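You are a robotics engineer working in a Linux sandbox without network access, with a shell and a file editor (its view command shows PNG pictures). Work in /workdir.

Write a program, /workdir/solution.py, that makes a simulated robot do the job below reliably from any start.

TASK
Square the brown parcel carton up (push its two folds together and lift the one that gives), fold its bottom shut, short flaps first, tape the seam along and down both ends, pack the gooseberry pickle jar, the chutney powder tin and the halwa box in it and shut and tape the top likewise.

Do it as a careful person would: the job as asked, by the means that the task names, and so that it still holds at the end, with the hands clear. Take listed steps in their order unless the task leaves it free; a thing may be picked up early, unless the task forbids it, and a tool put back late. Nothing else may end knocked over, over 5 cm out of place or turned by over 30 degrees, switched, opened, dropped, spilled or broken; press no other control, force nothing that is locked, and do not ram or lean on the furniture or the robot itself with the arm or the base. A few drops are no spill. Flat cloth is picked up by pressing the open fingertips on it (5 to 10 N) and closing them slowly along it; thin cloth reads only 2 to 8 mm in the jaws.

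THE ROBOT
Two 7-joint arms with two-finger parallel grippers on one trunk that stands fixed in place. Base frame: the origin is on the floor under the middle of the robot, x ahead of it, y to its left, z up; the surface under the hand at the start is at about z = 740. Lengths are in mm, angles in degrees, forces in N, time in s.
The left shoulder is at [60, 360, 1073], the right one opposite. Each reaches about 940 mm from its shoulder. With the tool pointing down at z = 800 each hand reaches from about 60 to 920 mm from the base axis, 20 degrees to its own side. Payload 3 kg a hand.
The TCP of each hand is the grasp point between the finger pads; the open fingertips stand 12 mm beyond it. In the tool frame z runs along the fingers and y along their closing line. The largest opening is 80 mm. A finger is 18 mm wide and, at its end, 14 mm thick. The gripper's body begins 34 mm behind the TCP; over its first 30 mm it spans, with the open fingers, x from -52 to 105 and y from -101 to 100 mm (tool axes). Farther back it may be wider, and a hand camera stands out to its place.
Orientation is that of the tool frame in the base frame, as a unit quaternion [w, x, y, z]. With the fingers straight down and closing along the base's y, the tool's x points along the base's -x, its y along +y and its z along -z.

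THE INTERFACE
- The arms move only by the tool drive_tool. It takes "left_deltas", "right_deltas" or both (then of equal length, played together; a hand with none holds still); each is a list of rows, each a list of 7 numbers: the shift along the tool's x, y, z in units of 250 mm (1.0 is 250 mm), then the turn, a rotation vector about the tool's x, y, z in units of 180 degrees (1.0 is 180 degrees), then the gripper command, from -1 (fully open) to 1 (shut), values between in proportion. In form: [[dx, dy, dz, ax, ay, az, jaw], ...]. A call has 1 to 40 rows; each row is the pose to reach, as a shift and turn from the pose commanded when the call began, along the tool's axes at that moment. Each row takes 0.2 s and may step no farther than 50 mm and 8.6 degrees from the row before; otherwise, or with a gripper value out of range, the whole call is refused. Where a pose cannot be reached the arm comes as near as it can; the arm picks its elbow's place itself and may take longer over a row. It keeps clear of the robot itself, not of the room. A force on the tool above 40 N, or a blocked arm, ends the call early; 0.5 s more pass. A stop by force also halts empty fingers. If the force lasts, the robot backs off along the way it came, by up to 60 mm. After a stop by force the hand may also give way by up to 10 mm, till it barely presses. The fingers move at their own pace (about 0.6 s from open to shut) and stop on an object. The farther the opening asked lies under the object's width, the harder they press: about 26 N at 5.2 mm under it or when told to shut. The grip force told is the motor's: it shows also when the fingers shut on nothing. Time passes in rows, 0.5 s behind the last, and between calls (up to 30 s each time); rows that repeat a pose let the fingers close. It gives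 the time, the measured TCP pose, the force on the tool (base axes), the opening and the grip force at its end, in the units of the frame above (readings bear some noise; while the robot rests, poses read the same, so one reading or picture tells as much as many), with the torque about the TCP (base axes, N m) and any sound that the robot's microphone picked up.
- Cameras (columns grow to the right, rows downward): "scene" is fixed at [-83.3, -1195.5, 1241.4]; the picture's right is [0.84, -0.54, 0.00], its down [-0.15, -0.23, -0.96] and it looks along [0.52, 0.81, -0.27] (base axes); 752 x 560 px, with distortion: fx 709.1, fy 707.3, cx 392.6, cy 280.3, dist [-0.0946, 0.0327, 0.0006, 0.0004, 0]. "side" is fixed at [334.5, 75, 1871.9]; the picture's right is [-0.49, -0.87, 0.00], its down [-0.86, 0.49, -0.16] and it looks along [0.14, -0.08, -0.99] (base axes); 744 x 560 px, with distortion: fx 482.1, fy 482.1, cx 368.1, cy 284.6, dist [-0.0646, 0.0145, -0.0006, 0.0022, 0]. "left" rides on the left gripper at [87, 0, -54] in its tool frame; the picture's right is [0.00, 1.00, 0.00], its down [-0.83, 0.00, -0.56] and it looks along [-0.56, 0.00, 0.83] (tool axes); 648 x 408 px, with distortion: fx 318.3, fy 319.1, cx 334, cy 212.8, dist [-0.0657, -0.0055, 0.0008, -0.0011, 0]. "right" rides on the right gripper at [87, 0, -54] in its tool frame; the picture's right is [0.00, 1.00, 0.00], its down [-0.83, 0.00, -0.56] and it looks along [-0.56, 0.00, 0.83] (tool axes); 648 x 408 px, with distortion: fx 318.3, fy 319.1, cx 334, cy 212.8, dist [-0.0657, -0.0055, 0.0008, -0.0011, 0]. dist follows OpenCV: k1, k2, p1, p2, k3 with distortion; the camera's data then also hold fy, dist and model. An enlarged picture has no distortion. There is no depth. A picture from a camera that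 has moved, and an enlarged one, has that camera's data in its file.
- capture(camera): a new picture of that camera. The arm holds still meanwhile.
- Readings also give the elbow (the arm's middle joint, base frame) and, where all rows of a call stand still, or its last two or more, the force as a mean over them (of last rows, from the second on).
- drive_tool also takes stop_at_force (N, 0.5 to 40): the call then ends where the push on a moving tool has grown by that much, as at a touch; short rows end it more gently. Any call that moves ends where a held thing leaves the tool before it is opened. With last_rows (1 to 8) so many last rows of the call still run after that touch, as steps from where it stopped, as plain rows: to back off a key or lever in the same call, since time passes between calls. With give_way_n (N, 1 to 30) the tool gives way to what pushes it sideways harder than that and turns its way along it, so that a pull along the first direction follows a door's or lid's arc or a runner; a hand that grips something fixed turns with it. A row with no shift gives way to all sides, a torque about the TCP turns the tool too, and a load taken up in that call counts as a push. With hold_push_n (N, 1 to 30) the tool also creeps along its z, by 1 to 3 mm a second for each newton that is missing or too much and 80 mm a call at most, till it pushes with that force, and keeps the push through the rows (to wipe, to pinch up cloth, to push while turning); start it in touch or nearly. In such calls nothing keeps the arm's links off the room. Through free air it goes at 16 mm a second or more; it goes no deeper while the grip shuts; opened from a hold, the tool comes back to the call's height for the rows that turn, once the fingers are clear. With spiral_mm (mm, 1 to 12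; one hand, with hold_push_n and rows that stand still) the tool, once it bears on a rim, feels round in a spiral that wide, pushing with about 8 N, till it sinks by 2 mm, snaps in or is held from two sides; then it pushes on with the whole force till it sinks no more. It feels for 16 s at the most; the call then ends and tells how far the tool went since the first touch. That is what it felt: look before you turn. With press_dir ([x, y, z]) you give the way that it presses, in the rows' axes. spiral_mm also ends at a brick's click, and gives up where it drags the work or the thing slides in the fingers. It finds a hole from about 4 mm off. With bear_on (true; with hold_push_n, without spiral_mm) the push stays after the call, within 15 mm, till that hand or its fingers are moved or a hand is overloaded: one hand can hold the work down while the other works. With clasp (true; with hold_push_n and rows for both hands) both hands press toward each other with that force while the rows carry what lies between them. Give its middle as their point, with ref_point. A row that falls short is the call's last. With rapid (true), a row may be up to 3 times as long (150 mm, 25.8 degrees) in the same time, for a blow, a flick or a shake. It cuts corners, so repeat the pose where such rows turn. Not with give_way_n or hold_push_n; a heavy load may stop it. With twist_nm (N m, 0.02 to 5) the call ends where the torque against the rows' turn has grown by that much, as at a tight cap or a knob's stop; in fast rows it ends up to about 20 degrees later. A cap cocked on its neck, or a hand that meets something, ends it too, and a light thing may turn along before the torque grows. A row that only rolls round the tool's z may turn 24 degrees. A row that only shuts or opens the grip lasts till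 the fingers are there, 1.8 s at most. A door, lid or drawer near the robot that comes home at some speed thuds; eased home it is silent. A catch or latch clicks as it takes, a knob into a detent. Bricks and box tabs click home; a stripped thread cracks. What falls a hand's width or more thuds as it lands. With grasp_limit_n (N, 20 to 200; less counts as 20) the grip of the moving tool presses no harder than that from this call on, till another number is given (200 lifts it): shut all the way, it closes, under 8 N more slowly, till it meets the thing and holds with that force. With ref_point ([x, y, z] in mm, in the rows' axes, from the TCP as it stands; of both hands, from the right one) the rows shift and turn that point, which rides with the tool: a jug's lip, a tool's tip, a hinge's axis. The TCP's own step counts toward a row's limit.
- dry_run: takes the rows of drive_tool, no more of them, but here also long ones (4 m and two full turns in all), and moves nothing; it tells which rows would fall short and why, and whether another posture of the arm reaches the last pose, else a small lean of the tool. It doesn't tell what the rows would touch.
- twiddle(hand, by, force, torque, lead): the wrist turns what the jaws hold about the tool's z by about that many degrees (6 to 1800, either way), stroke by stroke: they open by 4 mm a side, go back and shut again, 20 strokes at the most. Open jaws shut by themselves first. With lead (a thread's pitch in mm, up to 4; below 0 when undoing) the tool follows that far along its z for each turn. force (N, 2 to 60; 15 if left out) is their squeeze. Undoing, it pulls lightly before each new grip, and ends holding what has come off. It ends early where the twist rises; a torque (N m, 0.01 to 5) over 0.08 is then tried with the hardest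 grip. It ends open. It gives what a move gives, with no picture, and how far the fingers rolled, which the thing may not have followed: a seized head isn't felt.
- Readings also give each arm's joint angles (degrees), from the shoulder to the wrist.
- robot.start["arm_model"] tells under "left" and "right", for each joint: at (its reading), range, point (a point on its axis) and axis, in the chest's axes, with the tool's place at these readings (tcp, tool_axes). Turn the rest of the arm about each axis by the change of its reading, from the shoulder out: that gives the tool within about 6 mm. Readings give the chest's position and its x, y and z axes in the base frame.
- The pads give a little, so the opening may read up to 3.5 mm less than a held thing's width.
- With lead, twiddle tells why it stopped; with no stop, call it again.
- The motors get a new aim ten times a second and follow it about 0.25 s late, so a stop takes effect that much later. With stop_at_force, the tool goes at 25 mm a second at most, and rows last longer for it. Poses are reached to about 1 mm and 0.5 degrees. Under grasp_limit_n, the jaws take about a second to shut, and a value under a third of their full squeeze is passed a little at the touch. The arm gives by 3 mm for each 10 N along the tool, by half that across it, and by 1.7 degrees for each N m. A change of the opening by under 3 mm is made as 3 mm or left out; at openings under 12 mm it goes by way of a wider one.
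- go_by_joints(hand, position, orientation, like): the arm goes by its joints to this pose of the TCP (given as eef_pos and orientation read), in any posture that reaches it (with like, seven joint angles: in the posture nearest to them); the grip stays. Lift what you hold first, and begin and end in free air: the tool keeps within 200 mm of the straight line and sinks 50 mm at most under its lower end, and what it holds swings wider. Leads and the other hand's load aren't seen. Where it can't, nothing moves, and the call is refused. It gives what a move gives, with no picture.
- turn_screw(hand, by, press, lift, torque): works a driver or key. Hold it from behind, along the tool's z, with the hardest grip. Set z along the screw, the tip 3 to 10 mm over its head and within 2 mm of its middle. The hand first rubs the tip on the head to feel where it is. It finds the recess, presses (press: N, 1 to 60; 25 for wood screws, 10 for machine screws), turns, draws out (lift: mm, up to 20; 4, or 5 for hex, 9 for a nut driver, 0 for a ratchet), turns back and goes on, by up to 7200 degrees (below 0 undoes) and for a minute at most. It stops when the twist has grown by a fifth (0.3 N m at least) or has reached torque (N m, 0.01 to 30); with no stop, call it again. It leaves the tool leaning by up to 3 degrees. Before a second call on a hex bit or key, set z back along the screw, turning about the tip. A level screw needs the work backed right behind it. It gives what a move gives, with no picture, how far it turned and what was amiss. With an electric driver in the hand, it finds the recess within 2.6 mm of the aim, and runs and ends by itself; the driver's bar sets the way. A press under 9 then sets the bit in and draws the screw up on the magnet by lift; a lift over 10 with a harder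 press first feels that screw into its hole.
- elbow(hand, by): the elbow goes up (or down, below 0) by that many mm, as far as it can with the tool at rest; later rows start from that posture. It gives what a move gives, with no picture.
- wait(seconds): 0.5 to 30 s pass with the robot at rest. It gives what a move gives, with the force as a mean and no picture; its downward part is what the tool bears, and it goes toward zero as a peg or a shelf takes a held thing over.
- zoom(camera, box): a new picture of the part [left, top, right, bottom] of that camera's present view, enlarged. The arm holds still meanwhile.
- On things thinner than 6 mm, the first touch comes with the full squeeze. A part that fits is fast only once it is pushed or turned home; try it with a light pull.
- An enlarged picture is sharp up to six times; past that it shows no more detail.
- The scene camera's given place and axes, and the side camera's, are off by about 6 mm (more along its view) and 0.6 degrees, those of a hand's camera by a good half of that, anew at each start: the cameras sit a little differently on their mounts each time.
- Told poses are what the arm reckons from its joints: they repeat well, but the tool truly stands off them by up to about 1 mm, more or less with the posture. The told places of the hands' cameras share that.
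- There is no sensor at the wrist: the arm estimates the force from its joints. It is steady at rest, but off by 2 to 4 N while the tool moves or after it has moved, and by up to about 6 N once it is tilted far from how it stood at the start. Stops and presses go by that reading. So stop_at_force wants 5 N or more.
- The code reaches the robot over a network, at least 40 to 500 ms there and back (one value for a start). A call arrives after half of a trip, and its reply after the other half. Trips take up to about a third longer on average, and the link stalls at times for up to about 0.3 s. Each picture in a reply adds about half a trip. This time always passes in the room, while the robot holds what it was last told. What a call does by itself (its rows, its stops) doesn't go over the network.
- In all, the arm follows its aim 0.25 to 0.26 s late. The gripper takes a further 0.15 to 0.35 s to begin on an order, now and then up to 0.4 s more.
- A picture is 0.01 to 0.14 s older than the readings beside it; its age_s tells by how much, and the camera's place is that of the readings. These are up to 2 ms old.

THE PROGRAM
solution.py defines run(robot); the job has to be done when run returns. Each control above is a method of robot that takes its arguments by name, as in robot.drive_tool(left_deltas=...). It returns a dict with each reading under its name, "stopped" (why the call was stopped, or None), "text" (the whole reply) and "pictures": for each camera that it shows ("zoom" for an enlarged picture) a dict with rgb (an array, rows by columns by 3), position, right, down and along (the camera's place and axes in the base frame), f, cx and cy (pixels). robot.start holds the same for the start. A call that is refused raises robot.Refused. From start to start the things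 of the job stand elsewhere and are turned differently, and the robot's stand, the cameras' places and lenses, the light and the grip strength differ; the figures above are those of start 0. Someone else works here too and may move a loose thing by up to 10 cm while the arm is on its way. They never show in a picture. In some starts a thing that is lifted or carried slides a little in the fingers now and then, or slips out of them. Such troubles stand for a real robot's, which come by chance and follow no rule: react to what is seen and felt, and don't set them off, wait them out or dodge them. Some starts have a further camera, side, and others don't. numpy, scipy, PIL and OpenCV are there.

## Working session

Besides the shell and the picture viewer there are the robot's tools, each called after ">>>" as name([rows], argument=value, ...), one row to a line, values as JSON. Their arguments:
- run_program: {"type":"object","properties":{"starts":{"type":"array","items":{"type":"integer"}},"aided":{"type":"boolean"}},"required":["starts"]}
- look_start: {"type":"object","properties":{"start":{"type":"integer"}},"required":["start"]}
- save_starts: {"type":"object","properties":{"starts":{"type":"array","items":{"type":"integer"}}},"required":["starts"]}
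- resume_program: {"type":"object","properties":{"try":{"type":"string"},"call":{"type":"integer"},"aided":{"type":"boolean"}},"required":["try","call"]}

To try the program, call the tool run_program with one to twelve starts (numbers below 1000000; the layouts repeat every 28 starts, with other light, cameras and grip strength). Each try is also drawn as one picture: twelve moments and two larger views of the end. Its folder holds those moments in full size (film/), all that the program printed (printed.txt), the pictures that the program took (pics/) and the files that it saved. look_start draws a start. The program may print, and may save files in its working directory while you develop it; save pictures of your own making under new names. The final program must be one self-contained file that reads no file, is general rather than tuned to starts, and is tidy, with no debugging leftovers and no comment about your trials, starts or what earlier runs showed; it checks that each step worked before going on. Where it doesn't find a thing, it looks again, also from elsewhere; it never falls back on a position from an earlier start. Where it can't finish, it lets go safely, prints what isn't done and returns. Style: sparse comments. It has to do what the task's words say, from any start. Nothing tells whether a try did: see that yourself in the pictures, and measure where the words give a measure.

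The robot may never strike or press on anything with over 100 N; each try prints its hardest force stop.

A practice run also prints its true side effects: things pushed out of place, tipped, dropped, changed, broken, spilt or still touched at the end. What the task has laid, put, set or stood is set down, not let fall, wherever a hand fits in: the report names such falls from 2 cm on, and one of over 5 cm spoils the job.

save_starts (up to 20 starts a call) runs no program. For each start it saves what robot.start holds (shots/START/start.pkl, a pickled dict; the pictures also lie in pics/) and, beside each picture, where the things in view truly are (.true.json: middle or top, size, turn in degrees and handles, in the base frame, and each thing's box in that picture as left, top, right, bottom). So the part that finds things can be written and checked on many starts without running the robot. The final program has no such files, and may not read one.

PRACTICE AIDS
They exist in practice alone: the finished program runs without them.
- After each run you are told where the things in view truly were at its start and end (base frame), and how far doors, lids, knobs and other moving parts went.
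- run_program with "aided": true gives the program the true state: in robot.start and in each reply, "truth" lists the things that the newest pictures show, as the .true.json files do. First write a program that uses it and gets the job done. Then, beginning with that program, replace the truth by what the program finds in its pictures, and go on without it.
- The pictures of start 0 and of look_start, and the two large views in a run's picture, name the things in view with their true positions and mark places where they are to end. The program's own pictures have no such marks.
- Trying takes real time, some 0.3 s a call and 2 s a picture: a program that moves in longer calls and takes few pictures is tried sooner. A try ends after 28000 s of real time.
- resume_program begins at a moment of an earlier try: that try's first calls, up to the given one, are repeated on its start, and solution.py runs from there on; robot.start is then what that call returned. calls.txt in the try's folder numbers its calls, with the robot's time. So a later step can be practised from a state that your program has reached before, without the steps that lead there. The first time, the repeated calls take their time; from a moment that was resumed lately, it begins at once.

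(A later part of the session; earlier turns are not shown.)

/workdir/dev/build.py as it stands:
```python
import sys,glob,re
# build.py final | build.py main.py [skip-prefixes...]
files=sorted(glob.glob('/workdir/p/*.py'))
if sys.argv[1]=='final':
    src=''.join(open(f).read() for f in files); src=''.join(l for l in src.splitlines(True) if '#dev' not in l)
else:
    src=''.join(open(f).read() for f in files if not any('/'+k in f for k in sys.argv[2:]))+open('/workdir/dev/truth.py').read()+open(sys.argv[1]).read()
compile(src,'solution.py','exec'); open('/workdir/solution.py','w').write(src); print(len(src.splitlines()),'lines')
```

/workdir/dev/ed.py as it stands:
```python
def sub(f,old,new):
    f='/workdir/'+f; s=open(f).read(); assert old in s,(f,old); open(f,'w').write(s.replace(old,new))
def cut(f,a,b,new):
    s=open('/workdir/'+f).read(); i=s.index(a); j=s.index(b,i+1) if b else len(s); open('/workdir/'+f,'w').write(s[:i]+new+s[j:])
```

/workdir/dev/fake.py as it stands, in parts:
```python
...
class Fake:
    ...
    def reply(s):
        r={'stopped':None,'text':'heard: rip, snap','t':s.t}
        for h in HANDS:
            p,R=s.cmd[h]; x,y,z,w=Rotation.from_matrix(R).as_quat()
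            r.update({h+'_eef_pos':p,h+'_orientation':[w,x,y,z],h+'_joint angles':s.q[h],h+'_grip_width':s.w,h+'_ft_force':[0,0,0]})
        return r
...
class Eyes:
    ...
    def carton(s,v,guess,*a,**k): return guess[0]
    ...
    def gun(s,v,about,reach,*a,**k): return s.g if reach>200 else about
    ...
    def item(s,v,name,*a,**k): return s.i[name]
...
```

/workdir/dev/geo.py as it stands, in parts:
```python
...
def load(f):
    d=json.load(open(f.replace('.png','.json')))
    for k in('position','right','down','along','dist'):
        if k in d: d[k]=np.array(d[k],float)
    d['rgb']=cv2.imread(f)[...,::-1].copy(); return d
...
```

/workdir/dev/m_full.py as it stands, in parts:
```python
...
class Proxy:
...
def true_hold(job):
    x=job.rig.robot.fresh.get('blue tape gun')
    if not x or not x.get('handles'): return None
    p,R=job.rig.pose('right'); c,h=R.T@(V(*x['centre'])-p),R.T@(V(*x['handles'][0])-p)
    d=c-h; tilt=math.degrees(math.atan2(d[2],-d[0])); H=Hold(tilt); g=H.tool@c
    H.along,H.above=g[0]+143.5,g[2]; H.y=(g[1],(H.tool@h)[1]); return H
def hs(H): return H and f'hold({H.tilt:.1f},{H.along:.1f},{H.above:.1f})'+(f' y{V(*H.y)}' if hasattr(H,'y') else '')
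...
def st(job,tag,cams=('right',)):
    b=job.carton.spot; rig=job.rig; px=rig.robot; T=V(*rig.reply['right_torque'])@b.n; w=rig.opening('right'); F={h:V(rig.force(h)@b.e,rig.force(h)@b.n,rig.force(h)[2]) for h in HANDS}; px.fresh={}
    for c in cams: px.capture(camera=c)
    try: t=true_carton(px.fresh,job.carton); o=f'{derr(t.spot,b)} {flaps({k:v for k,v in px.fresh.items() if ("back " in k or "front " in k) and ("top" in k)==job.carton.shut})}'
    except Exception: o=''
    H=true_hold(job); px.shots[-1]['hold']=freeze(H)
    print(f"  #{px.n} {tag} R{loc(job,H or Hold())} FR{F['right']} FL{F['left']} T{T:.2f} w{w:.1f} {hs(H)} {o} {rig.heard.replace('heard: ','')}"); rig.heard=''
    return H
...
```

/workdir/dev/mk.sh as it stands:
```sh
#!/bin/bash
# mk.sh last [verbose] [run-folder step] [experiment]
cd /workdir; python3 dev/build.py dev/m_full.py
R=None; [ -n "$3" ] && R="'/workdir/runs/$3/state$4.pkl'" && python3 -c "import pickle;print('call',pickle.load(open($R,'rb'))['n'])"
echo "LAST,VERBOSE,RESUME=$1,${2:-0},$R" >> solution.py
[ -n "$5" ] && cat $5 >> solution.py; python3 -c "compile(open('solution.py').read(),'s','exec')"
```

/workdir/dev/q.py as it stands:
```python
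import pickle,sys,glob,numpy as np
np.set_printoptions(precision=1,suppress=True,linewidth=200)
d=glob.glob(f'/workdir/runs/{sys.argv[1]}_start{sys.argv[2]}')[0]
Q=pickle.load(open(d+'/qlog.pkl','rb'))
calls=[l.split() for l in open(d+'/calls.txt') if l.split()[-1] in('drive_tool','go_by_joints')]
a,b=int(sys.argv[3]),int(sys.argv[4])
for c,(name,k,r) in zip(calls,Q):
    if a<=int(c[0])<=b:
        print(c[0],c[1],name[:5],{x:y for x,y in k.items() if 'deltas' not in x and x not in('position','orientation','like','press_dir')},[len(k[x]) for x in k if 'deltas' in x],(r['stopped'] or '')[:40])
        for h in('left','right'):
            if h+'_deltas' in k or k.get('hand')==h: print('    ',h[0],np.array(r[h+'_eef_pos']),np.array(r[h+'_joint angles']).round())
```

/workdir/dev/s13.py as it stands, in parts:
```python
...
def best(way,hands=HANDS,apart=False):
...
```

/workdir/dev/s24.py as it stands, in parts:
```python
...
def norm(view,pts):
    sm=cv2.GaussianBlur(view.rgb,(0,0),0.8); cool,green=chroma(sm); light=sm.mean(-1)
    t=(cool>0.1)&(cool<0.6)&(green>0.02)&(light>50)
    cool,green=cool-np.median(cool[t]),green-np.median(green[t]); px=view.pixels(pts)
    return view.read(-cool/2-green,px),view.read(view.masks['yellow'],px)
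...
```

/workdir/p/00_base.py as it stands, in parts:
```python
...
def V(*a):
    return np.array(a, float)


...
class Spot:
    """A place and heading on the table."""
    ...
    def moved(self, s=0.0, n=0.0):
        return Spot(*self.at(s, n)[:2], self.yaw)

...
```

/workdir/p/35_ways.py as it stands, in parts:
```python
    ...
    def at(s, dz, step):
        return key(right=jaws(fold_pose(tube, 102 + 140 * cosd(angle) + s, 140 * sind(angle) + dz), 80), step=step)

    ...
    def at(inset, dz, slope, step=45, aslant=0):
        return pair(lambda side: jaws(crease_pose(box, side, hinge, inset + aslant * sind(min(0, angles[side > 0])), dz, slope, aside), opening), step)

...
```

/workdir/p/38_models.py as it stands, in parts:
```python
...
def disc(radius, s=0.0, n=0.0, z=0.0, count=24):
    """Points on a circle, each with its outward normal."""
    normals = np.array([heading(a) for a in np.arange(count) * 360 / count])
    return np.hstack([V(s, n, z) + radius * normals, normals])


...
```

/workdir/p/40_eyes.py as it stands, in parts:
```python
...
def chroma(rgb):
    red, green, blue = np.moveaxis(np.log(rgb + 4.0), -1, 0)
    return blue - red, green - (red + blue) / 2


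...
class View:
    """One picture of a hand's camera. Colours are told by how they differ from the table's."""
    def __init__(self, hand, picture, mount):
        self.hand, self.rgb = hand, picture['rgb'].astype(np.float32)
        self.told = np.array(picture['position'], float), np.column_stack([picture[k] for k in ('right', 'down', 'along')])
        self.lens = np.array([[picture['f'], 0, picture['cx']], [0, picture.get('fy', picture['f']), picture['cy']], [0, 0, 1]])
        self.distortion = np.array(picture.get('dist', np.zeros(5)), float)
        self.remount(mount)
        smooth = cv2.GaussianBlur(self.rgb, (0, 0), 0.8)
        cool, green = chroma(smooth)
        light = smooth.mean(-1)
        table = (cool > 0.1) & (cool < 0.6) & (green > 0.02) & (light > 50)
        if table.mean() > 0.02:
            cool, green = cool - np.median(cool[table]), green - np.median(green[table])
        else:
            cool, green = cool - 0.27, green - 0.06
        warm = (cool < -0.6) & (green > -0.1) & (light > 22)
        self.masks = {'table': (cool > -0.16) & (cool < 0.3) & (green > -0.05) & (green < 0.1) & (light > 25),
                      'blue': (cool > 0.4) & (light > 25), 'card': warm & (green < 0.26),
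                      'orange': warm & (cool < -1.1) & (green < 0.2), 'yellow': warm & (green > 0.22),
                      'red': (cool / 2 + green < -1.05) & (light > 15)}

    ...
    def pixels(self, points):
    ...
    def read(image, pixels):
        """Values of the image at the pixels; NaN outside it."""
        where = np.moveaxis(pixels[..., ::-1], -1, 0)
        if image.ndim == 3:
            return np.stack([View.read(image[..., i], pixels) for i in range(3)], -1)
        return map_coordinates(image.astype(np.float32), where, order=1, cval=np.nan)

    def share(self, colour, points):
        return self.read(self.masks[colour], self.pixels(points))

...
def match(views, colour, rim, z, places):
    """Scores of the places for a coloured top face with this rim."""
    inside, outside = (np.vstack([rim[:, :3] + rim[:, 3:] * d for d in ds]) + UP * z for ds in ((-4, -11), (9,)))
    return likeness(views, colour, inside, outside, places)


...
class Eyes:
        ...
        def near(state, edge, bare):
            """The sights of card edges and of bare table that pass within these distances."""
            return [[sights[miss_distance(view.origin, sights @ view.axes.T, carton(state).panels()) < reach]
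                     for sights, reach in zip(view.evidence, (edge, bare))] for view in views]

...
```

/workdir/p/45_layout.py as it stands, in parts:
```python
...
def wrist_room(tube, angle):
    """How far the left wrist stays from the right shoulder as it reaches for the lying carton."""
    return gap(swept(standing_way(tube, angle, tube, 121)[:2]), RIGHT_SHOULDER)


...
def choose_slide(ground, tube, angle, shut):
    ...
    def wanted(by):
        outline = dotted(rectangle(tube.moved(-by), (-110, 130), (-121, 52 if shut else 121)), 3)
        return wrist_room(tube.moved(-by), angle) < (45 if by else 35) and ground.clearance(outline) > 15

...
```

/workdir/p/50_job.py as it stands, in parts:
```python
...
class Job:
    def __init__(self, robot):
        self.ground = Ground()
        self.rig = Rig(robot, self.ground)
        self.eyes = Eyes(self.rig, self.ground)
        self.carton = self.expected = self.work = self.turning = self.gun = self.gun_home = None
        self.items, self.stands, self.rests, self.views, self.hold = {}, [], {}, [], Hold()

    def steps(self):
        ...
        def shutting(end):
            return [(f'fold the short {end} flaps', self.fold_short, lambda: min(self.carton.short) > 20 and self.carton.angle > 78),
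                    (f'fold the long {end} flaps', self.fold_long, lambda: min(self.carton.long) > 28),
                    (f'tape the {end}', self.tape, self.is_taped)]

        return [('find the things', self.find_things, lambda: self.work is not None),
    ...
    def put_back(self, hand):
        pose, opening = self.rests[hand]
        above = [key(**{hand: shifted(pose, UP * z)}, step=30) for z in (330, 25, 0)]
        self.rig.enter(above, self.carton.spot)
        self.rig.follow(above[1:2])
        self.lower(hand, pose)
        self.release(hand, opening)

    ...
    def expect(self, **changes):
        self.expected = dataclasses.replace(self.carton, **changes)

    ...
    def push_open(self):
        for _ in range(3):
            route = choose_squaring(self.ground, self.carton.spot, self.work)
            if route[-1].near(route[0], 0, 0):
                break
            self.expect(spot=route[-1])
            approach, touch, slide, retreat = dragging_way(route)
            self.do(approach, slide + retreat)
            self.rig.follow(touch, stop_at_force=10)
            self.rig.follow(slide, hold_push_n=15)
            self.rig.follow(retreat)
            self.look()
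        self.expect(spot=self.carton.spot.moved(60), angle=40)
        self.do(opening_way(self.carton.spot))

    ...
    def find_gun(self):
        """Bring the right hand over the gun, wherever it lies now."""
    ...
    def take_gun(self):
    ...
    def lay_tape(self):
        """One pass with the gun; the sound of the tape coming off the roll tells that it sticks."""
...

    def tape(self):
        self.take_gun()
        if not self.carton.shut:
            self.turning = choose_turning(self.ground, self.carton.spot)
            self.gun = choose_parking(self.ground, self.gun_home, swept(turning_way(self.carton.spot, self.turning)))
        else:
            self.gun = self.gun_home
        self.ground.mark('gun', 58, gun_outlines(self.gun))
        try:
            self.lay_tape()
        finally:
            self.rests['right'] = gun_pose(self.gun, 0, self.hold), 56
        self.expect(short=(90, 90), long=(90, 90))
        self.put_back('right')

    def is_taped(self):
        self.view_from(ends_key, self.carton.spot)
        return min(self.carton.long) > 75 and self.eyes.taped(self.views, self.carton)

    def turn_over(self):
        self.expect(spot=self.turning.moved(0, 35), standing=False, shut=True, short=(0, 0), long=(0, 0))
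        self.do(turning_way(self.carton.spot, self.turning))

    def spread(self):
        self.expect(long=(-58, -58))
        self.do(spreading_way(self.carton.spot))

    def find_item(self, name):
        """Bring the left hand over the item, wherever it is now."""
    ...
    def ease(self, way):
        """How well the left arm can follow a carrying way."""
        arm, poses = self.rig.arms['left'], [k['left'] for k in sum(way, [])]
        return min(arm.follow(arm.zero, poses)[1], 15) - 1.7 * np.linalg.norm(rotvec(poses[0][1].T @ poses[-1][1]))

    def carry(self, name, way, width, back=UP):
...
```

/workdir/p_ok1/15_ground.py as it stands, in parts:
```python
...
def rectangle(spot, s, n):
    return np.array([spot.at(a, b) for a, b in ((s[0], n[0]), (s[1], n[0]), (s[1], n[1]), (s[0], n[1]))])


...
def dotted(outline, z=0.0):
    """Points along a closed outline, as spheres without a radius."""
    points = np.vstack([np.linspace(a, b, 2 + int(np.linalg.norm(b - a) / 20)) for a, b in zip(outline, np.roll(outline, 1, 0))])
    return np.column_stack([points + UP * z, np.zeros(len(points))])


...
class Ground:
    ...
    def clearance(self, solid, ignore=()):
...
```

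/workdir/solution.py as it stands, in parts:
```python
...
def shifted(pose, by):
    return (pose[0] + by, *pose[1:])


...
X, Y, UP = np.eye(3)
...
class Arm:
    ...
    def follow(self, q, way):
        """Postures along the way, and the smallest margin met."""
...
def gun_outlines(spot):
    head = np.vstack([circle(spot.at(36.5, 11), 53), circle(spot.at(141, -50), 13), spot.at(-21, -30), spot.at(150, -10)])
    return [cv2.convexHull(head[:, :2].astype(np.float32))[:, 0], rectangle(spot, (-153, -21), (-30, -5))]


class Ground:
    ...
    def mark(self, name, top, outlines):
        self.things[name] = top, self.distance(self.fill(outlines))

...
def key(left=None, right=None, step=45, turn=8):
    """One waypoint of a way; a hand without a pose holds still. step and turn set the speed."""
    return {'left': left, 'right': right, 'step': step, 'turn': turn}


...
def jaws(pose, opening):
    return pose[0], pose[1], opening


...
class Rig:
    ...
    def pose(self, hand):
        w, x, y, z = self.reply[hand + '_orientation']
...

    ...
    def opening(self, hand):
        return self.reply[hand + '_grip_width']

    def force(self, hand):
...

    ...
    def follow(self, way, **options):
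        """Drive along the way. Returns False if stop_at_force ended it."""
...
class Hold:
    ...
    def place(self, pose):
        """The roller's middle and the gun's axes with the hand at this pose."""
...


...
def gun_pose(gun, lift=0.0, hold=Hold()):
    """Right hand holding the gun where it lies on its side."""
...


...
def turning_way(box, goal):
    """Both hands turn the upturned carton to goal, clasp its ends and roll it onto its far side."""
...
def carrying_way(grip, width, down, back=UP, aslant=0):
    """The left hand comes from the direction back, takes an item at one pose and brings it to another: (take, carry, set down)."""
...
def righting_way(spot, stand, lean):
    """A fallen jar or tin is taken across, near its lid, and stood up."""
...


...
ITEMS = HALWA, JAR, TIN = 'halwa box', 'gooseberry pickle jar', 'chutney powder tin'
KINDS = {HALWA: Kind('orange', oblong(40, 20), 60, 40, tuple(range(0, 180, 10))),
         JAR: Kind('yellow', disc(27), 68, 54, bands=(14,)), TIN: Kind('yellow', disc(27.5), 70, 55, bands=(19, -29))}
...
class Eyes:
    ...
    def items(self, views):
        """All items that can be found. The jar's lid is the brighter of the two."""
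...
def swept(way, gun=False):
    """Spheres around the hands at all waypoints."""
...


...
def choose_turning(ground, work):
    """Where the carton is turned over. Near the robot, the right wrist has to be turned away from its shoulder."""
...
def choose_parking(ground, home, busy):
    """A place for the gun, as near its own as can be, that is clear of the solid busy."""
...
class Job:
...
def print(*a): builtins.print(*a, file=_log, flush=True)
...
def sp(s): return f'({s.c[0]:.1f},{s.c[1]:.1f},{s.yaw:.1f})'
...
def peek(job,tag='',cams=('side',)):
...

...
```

View /workdir/runs/107_start101/film.png

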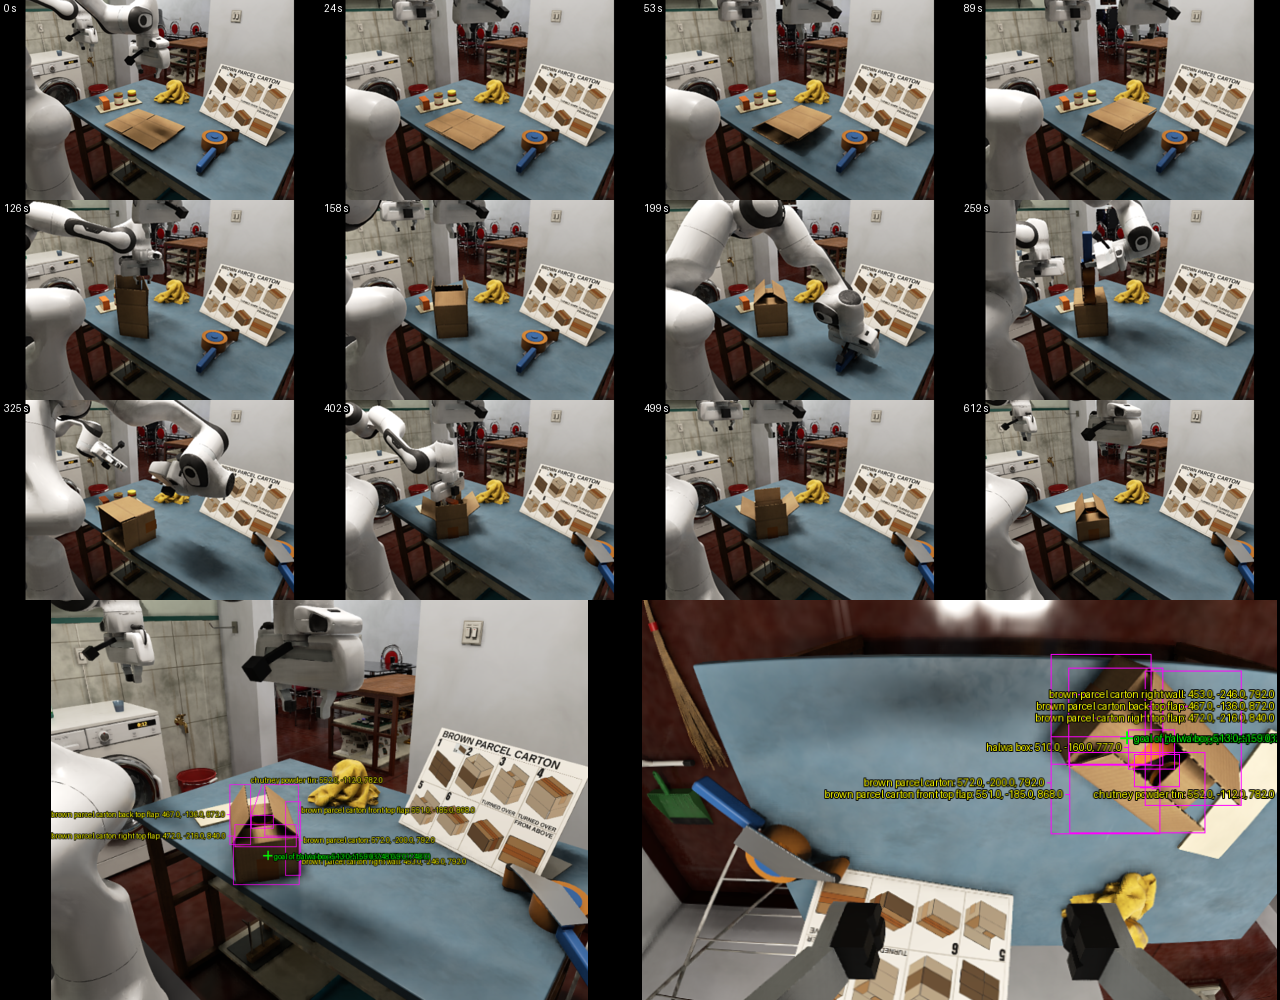

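```bash
cd /workdir && cat > dev/x_drop.py <<'E'

def run(robot):
    st0=pickle.load(open('/workdir/runs/107_start101/state6.pkl','rb'))
    px=Proxy(robot,110); px.start=dict(st0['start'],**{k:v for k,v in robot.start.items() if k!='arm_model'})
    job=Job(px); rig=job.rig; rig.aim['right']=jaws(rig.pose('right'),0); rig.aim['left']=jaws(rig.pose('left'),53)
    def show(tag):
        px.fresh={}
        for c in ('right','scene'): px.capture(camera=c)
        x=px.fresh.get('blue tape gun'); print(tag,rig.pose('right')[0],rig.opening('right'),rig.reply['right_grasp_force'],rig.reply['right_torque'],hs(true_hold(job)),x and (x['centre'],x.get('handles'),x['foot_top_z']))
    show('start'); p,R=rig.pose('right')
    try:
        for dz in (60,120,180,240):
            rig.follow([key(right=(p-UP*dz,R),step=30)]); show(dz)
    except Blocked as e: print(e); show('end')
E
python3 dev/build.py dev/m_full.py; echo "LAST,VERBOSE,RESUME=99,1,None" >> solution.py; cat dev/x_drop.py >> solution.py; python3 dev/q.py 107 101 106 111 | cut -c1-250
```

```text
1999 lines
106 272.6 drive {'hold_push_n': 6} [7] 
     r [ 356.6 -369.   928.1] [-60.  28.  35. 132.  24. 104. -59.]
107 276.3 drive {} [15] 
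     r [ 367.8 -351.4 1057.2] [-52.   3.  35. 129.  26. 118.   5.]
108 278.6 drive {} [8, 8] 
     l [ 473.   -11.6 1125.7] [-58. -34.  81. 109.  45.  84.  65.]
     r [ 367.6 -352.2 1128.2] [-52.  -4.  33. 124.  29. 128.   7.]
110 282.4 drive {} [15] 
     r [ 580.3 -576.8 1100.4] [-54.  -6.  29. 125.  15.  47. -38.]
111 283.9 drive {} [11] stopped in row 4 (right hand): the held 
     r [ 580.9 -575.8 1000.9] [-52.   2.  29. 132.  12.  32. -37.]
```

>>> resume_program(try="107_start101", call=110, aided=true)

```text
start 101: the program ran to its end; ended at 285 s after 5 calls; force stops 0; side effects: none; picture: runs/108_start101/film.png
truly, at the start (base frame, mm): brown parcel carton middle [557.0, -128.0, 742.0], turned -88.0 degrees; gooseberry pickle jar middle [719.0, 83.0, 782.0], turned 75.0 degrees; brown parcel carton inside top [513.0, -129.0, 813.0], turned -88.0 degrees; chutney powder tin middle [633.0, 107.0, 783.0], turned 75.0 degrees; halwa box middle [546.0, 130.0, 778.0], turned 75.0 degrees; brown parcel carton back wall middle [563.0, -267.0, 751.0], turned to 178.0 degrees (shut 90.0, open 0.0); brown parcel carton back bottom flap middle [477.0, -271.0, 751.0], turned to 0.0 degrees (shut 90.0, open 0.0); brown parcel carton right wall middle [564.0, -298.0, 744.0], turned to 2.0 degrees (shut 90.0, open 0.0); brown parcel carton right bottom flap middle [482.0, -301.0, 744.0], turned to -0.0 degrees (shut 90.0, open 0.0); brown parcel carton back top flap middle [649.0, -264.0, 751.0], turned to 0.0 degrees (shut 90.0, open 0.0); brown parcel carton right top flap middle [647.0, -294.0, 744.0], turned to -0.0 degrees (shut 90.0, open 0.0); brown parcel carton front bottom flap middle [471.0, -131.0, 742.0], turned to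 0.0 degrees (shut 90.0, open 0.0); brown parcel carton left wall middle [556.0, -98.0, 748.0], turned to 2.0 degrees (shut 90.0, open 0.0); brown parcel carton left bottom flap middle [474.0, -101.0, 748.0], turned to 0.0 degrees (shut 90.0, open 0.0); brown parcel carton front top flap middle [644.0, -124.0, 742.0], turned to 0.0 degrees (shut 90.0, open 0.0); brown parcel carton left top flap middle [639.0, -94.0, 748.0], turned to 0.0 degrees (shut 90.0, open 0.0)
truly, at the end (base frame, mm): brown parcel carton middle [470.0, -99.0, 861.0], turned -126.0 degrees; gooseberry pickle jar middle [719.0, 83.0, 782.0], turned 75.0 degrees; brown parcel carton inside top [528.0, -141.0, 906.0], turned -126.0 degrees; chutney powder tin middle [633.0, 107.0, 783.0], turned 75.0 degrees; halwa box middle [546.0, 130.0, 778.0], turned 75.0 degrees; brown parcel carton front bottom flap middle [499.0, -120.0, 912.0], turned to 90.0 degrees (shut 90.0, open 0.0); brown parcel carton left bottom flap middle [564.0, -90.0, 908.0], turned to 89.7 degrees (shut 90.0, open 0.0); brown parcel carton back bottom flap middle [553.0, -168.0, 912.0], turned to 90.0 degrees (shut 90.0, open 0.0); brown parcel carton right bottom flap middle [488.0, -198.0, 908.0], turned to 89.7 degrees (shut 90.0, open 0.0); brown parcel carton left wall middle [586.0, -62.0, 861.0], turned to 87.2 degrees (shut 90.0, open 0.0); brown parcel carton back wall middle [582.0, -189.0, 861.0], turned to 92.8 degrees (shut 90.0, open 0.0); brown parcel carton right wall middle [466.0, -226.0, 861.0], turned to 87.2 degrees (shut 90.0, open 0.0); brown parcel carton front top flap middle [471.0, -99.0, 775.0], turned to 1.2 degrees (shut 90.0, open 0.0); brown parcel carton left top flap middle [586.0, -62.0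, 779.0], turned to 0.0 degrees (shut 90.0, open 0.0); blue tape gun middle [436.0, -800.0, 767.0], turned 127.0 degrees; brown parcel carton back top flap middle [581.0, -189.0, 775.0], turned to 1.4 degrees (shut 90.0, open 0.0)
truly, parts that move: brown parcel carton back wall turns from 90 (shut) to 0 (open) degrees: 178 at the start, 85.3 to 178 on the way, 92.8 at the end; brown parcel carton back bottom flap turns from 90 (shut) to 0 (open) degrees: 0 at the start, -4.9 to 90.1 on the way, 90 at the end; brown parcel carton right wall turns from 90 (shut) to 0 (open) degrees: 2 at the start, 2 to 94.7 on the way, 87.2 at the end; brown parcel carton right bottom flap turns from 90 (shut) to 0 (open) degrees: -0 at the start, -0 to 103.8 on the way, 89.7 at the end; brown parcel carton back top flap turns from 90 (shut) to 0 (open) degrees: 0 at the start, 0 to 4 on the way, 1.4 at the end; brown parcel carton right top flap turns from 90 (shut) to 0 (open) degrees: -0 at the start, -0 to 0.3 on the way, 0.3 at the end; brown parcel carton front bottom flap turns from 90 (shut) to 0 (open) degrees: 0 at the start, -2.2 to 90 on the way, 90 at the end; brown parcel carton left wall turns from 90 (shut) to 0 (open) degrees: 2 at the start, 2 to 94.7 on the way, 87.2 at the end
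```

```bash
cd /workdir && cat runs/108_start101/log.txt | cut -c1-260; ls runs/108_start101/pics | head -20
```

```text
start [ 580.2 -576.8 1100.5] 21.8 43.9 [-0.24, 0.06, 0.05] hold(17.8,175.7,0.1) y[18.6  1.1] ([611.0, -556.0, 1100.0], [[519.0, -580.0, 1102.0]], [1068.0, 1132.0])
   #113 t284 drive  2 L[-0.1  0.8  0.7] 53 R[-1.7  0.   1.5] 0 heard: thud stopped in row 2 (right hand): the held thing left the tool; the commanded pose is now the
stopped in row 2 (right hand): the held thing left the tool; the commanded pose is now the measured one
   #114 MOVED blue tape  by[-159. -242. -324.] to[ 452. -798.  776.] [737.0, 815.0]
   #115 MOVED blue tape  by[-15.  -1.  -9.] to[ 437. -799.  767.] [721.0, 813.0]
end [ 580.6 -576.1 1040.2] 0.0 34.3 [-0.06, -0.01, 0.12] hold(-148.9,-166.0,66.6) y[211.5 298.2] ([437.0, -799.0, 767.0], [[479.0, -883.0, 758.0]], [721.0, 813.0])
140_right.json
140_right.png
141_scene.json
141_scene.png
143_right.json
143_right.png
144_scene.json
144_scene.png
```

```bash
cd /workdir && export OMP_NUM_THREADS=1 && sed -n '/== 3/,$p' runs/107_start106/log.txt | head -14 | cut -c1-380; cat dev/lib.py; cat > dev/s26.py <<'E'
exec(open('/workdir/dev/lib.py').read())
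import re,glob
for f in sorted(glob.glob('/workdir/runs/10[357]_*/log.txt')):
    L=open(f).read().split('\n'); last=None; out=[]
    for i,l in enumerate(L):
        m=re.search(r'fit \(([-\d.]+),([-\d.]+),([-\d.]+)\) th(\d+) ly',l)
        if m: last=[float(x) for x in m.groups()]
        if re.match(r'== (4|9) ',l) or l.startswith('== end') and '106' in f: out.append(f'{last} {wrist_room(Spot(*last[:3]),last[3]):.0f}')
    print(f.split('/')[-2],*out)
E
python3 dev/s26.py
```

```text
== 3 stand the carton on its top #58 t157 real188
   #61 dry left hand would fall short: row 9, 10, 11, 12, 13, 14, 15 (row 9: the arm would meet the other arm; short by 31.0 mm and 0.0 degrees; another posture of the arm reaches the last pose)
   #62 t166 go_by left 0 L[-1.6  0.7 -0.8] 50 R[-0.5 -1.9  3.7] 56   q[ 59. -11.   7. 138. -72.  46.  20.]
   #63 dry left hand would fall short: row 9, 10, 11, 12, 13, 14, 15 (row 9: the arm would meet the other arm; short by 31.0 mm and 0.0 degrees; another posture of the arm reaches the last pose)
   #64 t169 go_by left 0 L[-2.4  0.5  2.3] 50 R[-0.8 -0.8  2.1] 56   q[ 27. -14.  37. 138. -66.  40.  18.]
   #65 dry left hand would fall short: row 9, 10, 11, 12, 13, 14, 15 (row 9: the arm would meet the other arm; short by 32.0 mm and 0.0 degrees; another posture of the arm reaches the last pose)
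   #66 t172 go_by left 0 L[-3.6 -1.6 -0.2] 50 R[-0.5 -0.8  2. ] 56   q[  9. -19.  53. 139. -60.  34.  14.]
   #67 dry left hand would fall short: row 9, 10, 11, 12, 13, 14, 15 (row 9: the arm would meet the other arm; short by 30.0 mm and 0.0 degrees; another posture of the arm reaches the last pose)
   #68 t174 go_by left 0 L[-2.5 -1.8 -0.9] 50 R[ 0.1 -0.8  1.1] 56   q[ 32. -18.  19. 141. -69.  47.   1.]
   #69 t177 go_by left 0 L[-1.3  2.2 -0.3] 50 R[-0.3 -1.4  1.4] 56   q[ 78. -11. -10. 137. -75.  50.  21.]
   #70 dry left hand would fall short: row 9, 10, 11, 12, 13, 14, 15 (row 9: the arm would meet the other arm; short by 28.0 mm and 0.0 degrees; another posture of the arm reaches the last pose)
   #71 t181 go_by left 0 L[-2.1 -0.3  0.6] 50 R[0.9 0.  2.8] 56   q[ -2.  10.  63. 139. -84.  66.  10.]
   #72 t184 go_by left 0 L[-3.4 -0.4 -1.6] 50 R[-2.   0.2  2.6] 56   q[-40.  28. 116. 137. -90.  71.  24.]
   #73 dry left hand would fall short: row 9, 10, 11, 12, 13, 14, 15 (row 9: the arm would meet the other arm; short by 32.0 mm and 0.0 degrees; another posture of the arm reaches the last pose)
import glob
exec(''.join(open(f).read() for f in sorted(glob.glob('/workdir/p/*.py'))))
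np.set_printoptions(suppress=True,linewidth=200,precision=1)
103_start57 [440.5, -164.1, 269.9, 70.0] 11 [441.6, -183.1, 269.3, 93.0] 21
103_start58 [505.1, -160.7, 271.1, 70.0] 27 [610.3, -152.9, 257.8, 93.0] 183
103_start62 [507.2, -216.4, 262.6, 70.0] 25 [500.3, -220.1, 265.1, 93.0] 28
103_start68 [471.2, -196.6, 261.8, 70.0] 34 [552.6, -149.1, 255.9, 91.0] 165
103_start77 [489.5, -149.4, 270.1, 63.0] 31 [555.1, -127.5, 263.3, 93.0] 144
103_start80 [525.3, -204.6, 262.5, 69.0] 44 [595.7, -172.1, 263.4, 93.0] 128
105_start100 [519.2, -167.6, 269.9, 71.0] 35 [500.3, -201.1, 263.5, 92.0] 53
105_start101 [556.3, -164.2, 271.5, 70.0] 51 [494.2, -200.6, 264.1, 93.0] 49
105_start92 [590.3, -147.7, 269.5, 64.0] 90 [597.2, -95.9, 264.3, 93.0] 186
105_start93 [550.8, -166.7, 271.5, 70.0] 46 [537.5, -205.8, 266.2, 93.0] 53
105_start94 [599.5, -215.8, 275.1, 64.0] 43 [541.7, -180.7, 265.0, 93.0] 82
105_start95 [547.7, -148.8, 270.5, 69.0] 61 [516.7, -100.7, 263.5, 93.0] 152
105_start98 [502.9, -150.9, 269.5, 69.0] 42 [551.6, -221.4, 258.6, 93.0] 89
105_start99 [588.6, -202.7, 269.9, 63.0] 51 [559.2, -109.4, 264.0, 93.0] 158
107_start101 [556.7, -148.6, 271.6, 70.0] 62 [492.1, -200.9, 264.3, 93.0] 47
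107_start102 [538.0, -146.9, 269.8, 70.0] 61 [506.2, -139.9, 267.4, 92.0] 88
107_start103 [603.9, -159.2, 262.1, 63.0] 123 [619.3, -110.4, 264.5, 93.0] 185
107_start104 [620.3, -238.5, 270.8, 63.0] 59 [604.4, -147.0, 265.2, 93.0] 144
107_start106 [423.2, -246.6, 262.8, 63.0] -33
107_start107 [470.3, -130.7, 270.8, 70.0] 43 [572.6, -195.5, 266.8, 93.0] 79
107_start111 [474.0, -95.7, 271.1, 69.0] 74 [569.9, -120.1, 264.4, 93.0] 151
```

```bash
cd /workdir && export OMP_NUM_THREADS=1 && python3 - <<'E'
exec(open('dev/ed.py').read())
sub('p/45_layout.py',"outline = dotted(rectangle(tube.moved(-by), (-110, 130), (-121, 52 if shut else 121)), 3)\n        return wrist_room(tube.moved(-by), angle) < (45 if by else 35) and ground.clearance(outline) > 15",
 "front = dotted(rectangle(tube.moved(-by), (-110, -90), (-121, 52 if shut else 121)), 3)\n        return wrist_room(tube.moved(-by), angle) < (45 if by else 35) and ground.clearance(front) > 15")
sub('p/50_job.py',"if route[-1].near(route[0], 0, 0):","if route[-1].near(route[0], 6, 2):")
E
cat > dev/s27.py <<'E'
exec(open('/workdir/dev/lib.py').read())
import pickle,os
from PIL import Image
tiles=[]
for d in sorted(glob.glob('/workdir/runs/10[357]_*')):
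    try: S=pickle.load(open(d+'/shots2.pkl','rb')); st=pickle.load(open(d+'/state1.pkl','rb'))
    except Exception: continue
    S=[s for s in S if s['n']<=12]; T={}
    for s in S: T.update(s['truth'])
    views=[View(s['hand'],s['pic'],st['mounts'][s['hand']]) for s in S]; o=d.split('/')[-1]
    for n in (JAR,TIN):
        c=V(*T[n]['centre'][:2],T[n]['foot_top_z'][1]); lid=disc(16)[:,:3]+c
        rgb=np.array([np.nanmedian(v.read(v.rgb,v.pixels(lid)),0) for v in views]); rgb=rgb[np.isfinite(rgb).all(1)]
        o+=f' | {n[:3]} {np.median(rgb,0).round()} {np.round(np.median(np.array(chroma(rgb)),1),2).tolist()} {len(rgb)}'
    print(o)
    if d[-3:] in('106','104','102'):
        c=(V(*T[JAR]['centre'])+V(*T[TIN]['centre']))/2
        for v in views[::2]:
            u=v.pixels(c).astype(int); tiles.append(Image.fromarray(v.rgb.astype(np.uint8)).crop((u[0]-80,u[1]-60,u[0]+80,u[1]+60)).resize((320,240),Image.LANCZOS))
M=Image.new('RGB',(960,720))
for i,t in enumerate(tiles[:9]): M.paste(t,(i%3*320,i//3*240))
M.save('/workdir/view/a.png')
E
python3 dev/s27.py 2>&1 | grep -v Warn | cut -c1-150
```

```text
  rgb=np.array([np.nanmedian(v.read(v.rgb,v.pixels(lid)),0) for v in views]); rgb=rgb[np.isfinite(rgb).all(1)]
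103_start57 | goo [233. 211.  84.] [-1.0399999618530273, 0.4699999988079071] 6 | chu [159. 114.  46.] [-1.059999942779541, 0.23000000417232513] 4
103_start58 | goo [244. 235.  76.] [-1.1299999952316284, 0.5199999809265137] 5 | chu [163. 121.  47.] [-1.1799999475479126, 0.30000001192092896] 4
103_start62 | goo [247. 234.  78.] [-1.1200000047683716, 0.550000011920929] 3 | chu [131.  96.  30.] [-1.409999966621399, 0.38999998569488525] 4
103_start68 | goo [254. 235.  82.] [-1.090000033378601, 0.47999998927116394] 6 | chu [189. 133.  42.] [-1.440000057220459, 0.3700000047683716] 5
103_start77 | goo [255. 233.  82.] [-1.100000023841858, 0.46000000834465027] 3 | chu [123.  89.  30.] [-1.3600000143051147, 0.3499999940395355] 3
103_start80 | goo [247. 225.  91.] [-0.9800000190734863, 0.5099999904632568] 3 | chu [163. 128.  46.] [-1.2300000190734863, 0.3799999952316284] 5
105_start100 | goo [254. 246.  77.] [-1.149999976158142, 0.5] 3 | chu [146. 107.  41.] [-1.2699999809265137, 0.3100000023841858] 4
105_start101 | goo [237. 216.  77.] [-1.090000033378601, 0.4699999988079071] 6 | chu [145. 102.  31.] [-1.440000057220459, 0.3700000047683716] 5
105_start92 | goo [247. 229.  67.] [-1.1200000047683716, 0.5400000214576721] 4 | chu [147. 102.  36.] [-1.3899999856948853, 0.3499999940395355] 4
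105_start93 | goo [240. 242.  93.] [-0.8999999761581421, 0.44999998807907104] 5 | chu [144. 103.  37.] [-1.350000023841858, 0.36000001430511475] 4
105_start94 | goo [235. 223.  65.] [-1.0099999904632568, 0.5] 4 | chu [192. 142.  59.] [-1.190000057220459, 0.3199999928474426] 6
105_start95 | goo [255. 238.  82.] [-1.100000023841858, 0.5199999809265137] 3 | chu [127.  99.  43.] [-1.1799999475479126, 0.33000001311302185] 4
105_start98 | goo [254. 253.  83.] [-1.090000033378601, 0.5400000214576721] 3 | chu [142. 109.  37.] [-1.25, 0.3700000047683716] 5
105_start99 | goo [232. 203.  55.] [-1.2599999904632568, 0.5400000214576721] 5 | chu [128.  97.  29.] [-1.5499999523162842, 0.4000000059604645] 4
107_start101 | goo [238. 216.  77.] [-1.090000033378601, 0.4699999988079071] 6 | chu [144. 102.  31.] [-1.4299999475479126, 0.36000001430511475] 5
107_start102 | goo [250. 222.  73.] [-1.2100000381469727, 0.5199999809265137] 3 | chu [160. 115.  43.] [-1.2599999904632568, 0.3199999928474426] 4
107_start103 | goo [255. 244. 101.] [-0.8100000023841858, 0.3799999952316284] 5 | chu [147. 111.  56.] [-0.9100000262260437, 0.25999999046325684] 5
107_start104 | goo [251. 237.  86.] [-1.0399999618530273, 0.4699999988079071] 5 | chu [162. 120.  53.] [-1.2000000476837158, 0.3400000035762787] 5
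107_start106 | goo [254. 233. 102.] [-0.8899999856948853, 0.44999998807907104] 3 | chu [162. 117.  39.] [-1.1200000047683716, 0.33000001311302185] 4
107_start107 | goo [255. 252.  83.] [-1.090000033378601, 0.5400000214576721] 3 | chu [152. 110.  36.] [-1.4800000190734863, 0.3799999952316284] 4
107_start111 | goo [250. 237.  90.] [-1.0, 0.44999998807907104] 4 | chu [135. 107.  38.] [-1.2999999523162842, 0.3400000035762787] 4
```

View /workdir/view/a.png

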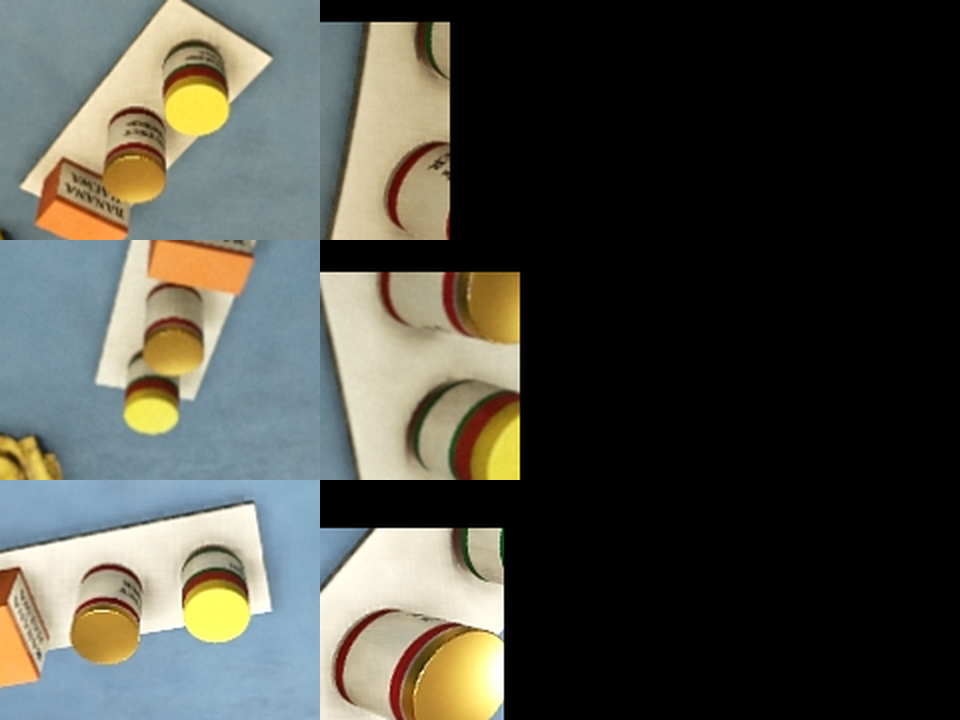

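```bash
cd /workdir && export OMP_NUM_THREADS=1 && cat > dev/s27.py <<'E'
exec(open('/workdir/dev/lib.py').read())
import pickle,os,builtins,warnings; warnings.simplefilter('ignore')
P=builtins.print; print=lambda *a:None
for d in sorted(glob.glob('/workdir/runs/10[357]_*')):
    try: S=pickle.load(open(d+'/shots2.pkl','rb')); st=pickle.load(open(d+'/state1.pkl','rb'))
    except Exception: continue
    S=[s for s in S if s['n']<=12]; T={}
    for s in S: T.update(s['truth'])
    views=[View(s['hand'],s['pic'],st['mounts'][s['hand']]) for s in S]; o=d.split('/')[-1]
    f=Eyes(None,None).items(views)
    for n in (JAR,TIN):
        it=f[n]; lid=disc(16)[:,:3]+it.spot.at(0,0,it.top)
        o+=f" | {n[:3]} {np.linalg.norm(it.spot.c[:2]-T[n]['centre'][:2]):.0f}"
        if '106' in d: o+=str([(round(np.nanmedian(v.read(v.rgb[...,1],v.pixels(lid)))),round(np.nanmean(v.share('yellow',lid)),1),int(np.isfinite(v.share('yellow',lid)).sum())) for v in views if np.isfinite(v.share('yellow',lid)).any()]).replace('np.float32','')
    P(o,end=' ;; ')
E
python3 dev/s27.py
```

```text
103_start57 | goo 6 | chu 4 ;; 103_start58 | goo 8 | chu 2 ;; 103_start62 | goo 3 | chu 1 ;; 103_start68 | goo 6 | chu 1 ;; 103_start77 | goo 5 | chu 5 ;; 103_start80 | goo 7 | chu 2 ;; 105_start100 | goo 7 | chu 1 ;; 105_start101 | goo 5 | chu 4 ;; 105_start92 | goo 5 | chu 2 ;; 105_start93 | goo 4 | chu 4 ;; 105_start94 | goo 7 | chu 2 ;; 105_start95 | goo 4 | chu 4 ;; 105_start98 | goo 2 | chu 2 ;; 105_start99 | goo 3 | chu 2 ;; 107_start101 | goo 5 | chu 4 ;; 107_start102 | goo 5 | chu 1 ;; 107_start103 | goo 5 | chu 4 ;; 107_start104 | goo 3 | chu 2 ;; 107_start106 | goo 7[(255, (1.0), 24), (130, (0.3), 24), (232, (1.0), 24)] | chu 0[(141, (1.0), 24), (164, (0.7), 2), (194, (0.7), 24), (18, (0.0),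 24), (95, (1.0), 24)] ;; 107_start107 | goo 6 | chu 1 ;; 107_start111 | goo 5 | chu 3 ;; 
```

```bash
cd /workdir && for f in $(grep -l "left the tool" runs/*/log.txt); do echo "$(basename $(dirname $f))"; awk '/^== /{s=$2} /left the tool/ && /drive/ {print "   step " s ": " $1,$2,"rows",$4, ($0~/thud/?"THUD":""), gensub(/.*stopped in (row [0-9]+) \((\w+).*/,"\\1 \\2",1); w=1} w&&/MOVED/{print "      " $0; w=0}' $f | cut -c1-140; done | tail -70; ls runs | wc -l
```

```text
045_start21
072_start21
   step 7: #64 t193 rows 37  row 28 right
078_start21
   step 7: #64 t192 rows 17  row 8 right
   step 7: #71 t207 rows 17  row 10 right
079_start21
081_start21
   step 7: #64 t192 rows 17 THUD row 11 right
   step 7: #96 t253 rows 3 THUD row 3 right
088_start36
   step 11: #310 t817 rows 24  row 4 left
   step 11: #328 t846 rows 24  row 5 left
         #334 MOVED gooseberry by[16. -2.  0.] to[555. 244. 782.] [748.0, 816.0]
   step 12: #364 t911 rows 22  row 5 left
         #388 MOVED chutney po by[ -42. -310.   -1.] to[587. -49. 782.] [747.0, 817.0]
097_start56
   step 15: #262 t629 rows 17 THUD row 11 right
         #268 MOVED blue tape  by[-23. -44.   0.] to[ 464. -500.  769.] [740.0, 798.0]
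097_start60
   step 11: #186 t455 rows 22  row 5 left
         #192 MOVED gooseberry by[-7.  9.  0.] to[480. 158. 782.] [748.0, 816.0]
097_start61
   step 6: #102 t278 rows 17  row 7 right
         #108 MOVED blue tape  by[ 6. -8.  0.] to[ 587. -398.  769.] [740.0, 798.0]
097_start77
   step 10: #185 t457 rows 27  row 19 left
         #191 MOVED halwa box by[  27. -234.    2.] to[479. 107. 780.] [740.0, 820.0]
   step 15: #472 t1049 rows 17  row 8 right
         #478 MOVED blue tape  by[ -4. -17.   0.] to[ 515. -398.  769.] [740.0, 798.0]
105_start101
   step 10: #166 t407 rows 22  row 5 left
         #190 MOVED halwa box by[ -27. -279.   -1.] to[ 519. -149.  777.] [747.0, 807.0]
   step 12: #220 t512 rows 40 THUD row 8 left
         #226 MOVED chutney po by[-70.  40.  -8.] to[563. 147. 775.] [742.0, 808.0]
106_start101
   step 10: #166 t408 rows 22  row 4 left
         #186 MOVED halwa box by[ -29. -277.   12.] to[ 517. -148.  790.] [760.0, 820.0]
   step 12: #222 t510 rows 40  row 8 left
         #228 MOVED chutney po by[ -32. -150.  -16.] to[601. -43. 767.] [729.0, 805.0]
107_start101
   step 6: #111 t284 rows 11 THUD row 4 right
         #170 MOVED halwa box by[ -29. -275.   -1.] to[ 517. -145.  777.] [747.0, 807.0]
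107_start107
   step 15: #272 t716 rows 11 THUD row 11 right
108_start101
   step : #113 t284 rows 2 THUD row 2 right
         #114 MOVED blue tape  by[-159. -242. -324.] to[ 452. -798.  776.] [737.0, 815.0]
142
```

```bash
cd /workdir && export OMP_NUM_THREADS=1 && python3 - <<'E'
exec(open('dev/ed.py').read())
f='p/50_job.py'
sub(f,"self.carton = self.expected = self.work = self.turning = self.gun = self.gun_home = None","self.carton = self.expected = self.work = self.turning = self.gun = self.gun_home = self.parking = None")
sub(f,"""self.tape, self.is_taped)]
""","""self.tape, self.is_taped),
                    ('lay the tape gun aside', self.park_gun, lambda: self.gun.near(self.parking, 25, 15))]
""")
cut(f,"    def tape(self):","    def is_taped(self):",'''    def tape(self):
        self.take_gun()
        self.parking = self.gun_home
        if not self.carton.shut:
            self.turning = choose_turning(self.ground, self.carton.spot)
            self.parking = choose_parking(self.ground, self.gun_home, swept(turning_way(self.carton.spot, self.turning)))
        try:
            self.lay_tape()
        finally:
            self.book_parking()
        self.expect(short=(90, 90), long=(90, 90))
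        self.put_back('right')

    def book_parking(self):
        self.gun, self.rests['right'] = self.parking, (gun_pose(self.parking, 0, self.hold), 56)
        self.ground.mark('gun', 58, gun_outlines(self.gun))

    def park_gun(self):
        """See where the gun has come to lie, and move it if that is not its place."""
        self.find_gun()
        if not self.gun.near(self.parking, 25, 15):
            self.take_gun()
            self.book_parking()
            self.put_back('right')
            self.find_gun()

''')
E
cat > dev/x_lay.py <<'E'

_pack=Job.pack; LAID=set()
def pack(self,name):
    if name!=HALWA and name not in LAID:
        LAID.add(name); item=self.find_item(name); best=[]
        for dx,dy,yaw in LAY[name]:
            goal=Spot(*item.spot.c[:2]+V(dx,dy),yaw)
            for a in range(-120,61,30):
                t,c,d=righting_way(goal,Spot(*item.spot.c[:2],a),35); g=d[0]['left']; way=carrying_way(shifted(g,-UP*2),60,shifted(t[-2]['left'],UP*(3-5*ONTABLE[name])),-g[1][:,2])
                best.append((self.ease(way)+3*min(8,self.ground.clearance(swept(way[0]+way[2]),[name])),way,goal))
        s,way,goal=max(best,key=lambda b:b[0]); print('  laying',name,sp(goal),s)
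        self.carry(name,way,KINDS[name].width); peek(self,'laid',('left','scene')); print(self.rig.robot.fresh.get(name)); self.items[name].spot=item.spot
    return _pack(self,name)
Job.pack=pack
_lower=Job.lower
def lower(self,hand,pose):
    r=_lower(self,hand,pose); print('  lower',r,(self.rig.pose(hand)[0]-pose[0]).round(1),self.rig.force(hand)); self.rig.robot.fresh={}; self.rig.robot.capture(camera='left')
    print('   ',{k[:5]:(v['centre'],v['foot_top_z']) for k,v in self.rig.robot.fresh.items() if k in ITEMS}); return r
Job.lower=lower
LAY={JAR:[(-60,110,y) for y in (150,180,210)],TIN:[(-90,110,y) for y in (-30,0,30,90)]}; ONTABLE={JAR:1,TIN:1}
E
python3 - <<'E'
import pickle
for n in (10,11,12):
    f=f'/workdir/runs/107_start101/state{n}.pkl'; s=pickle.load(open(f,'rb')); s['step']=n+1; pickle.dump(s,open(f.replace(f'state{n}',f'statex{n+1}'),'wb'))
E
dev/mk.sh 13 0 107_start101 x12 dev/x_lay.py; echo "NOTES=0" >> solution.py; python3 dev/fake.py 22 3
```

```text
2011 lines
call 171
22: flat(503.8,-124.9,283.0) -> (455.0,-130.0,256.0) work(540.0,-150.0,224.8) edge 344
3: flat(571.2,-184.4,329.0) -> (530.0,-120.0,270.0) work(490.0,-130.0,233.5) edge 356
```

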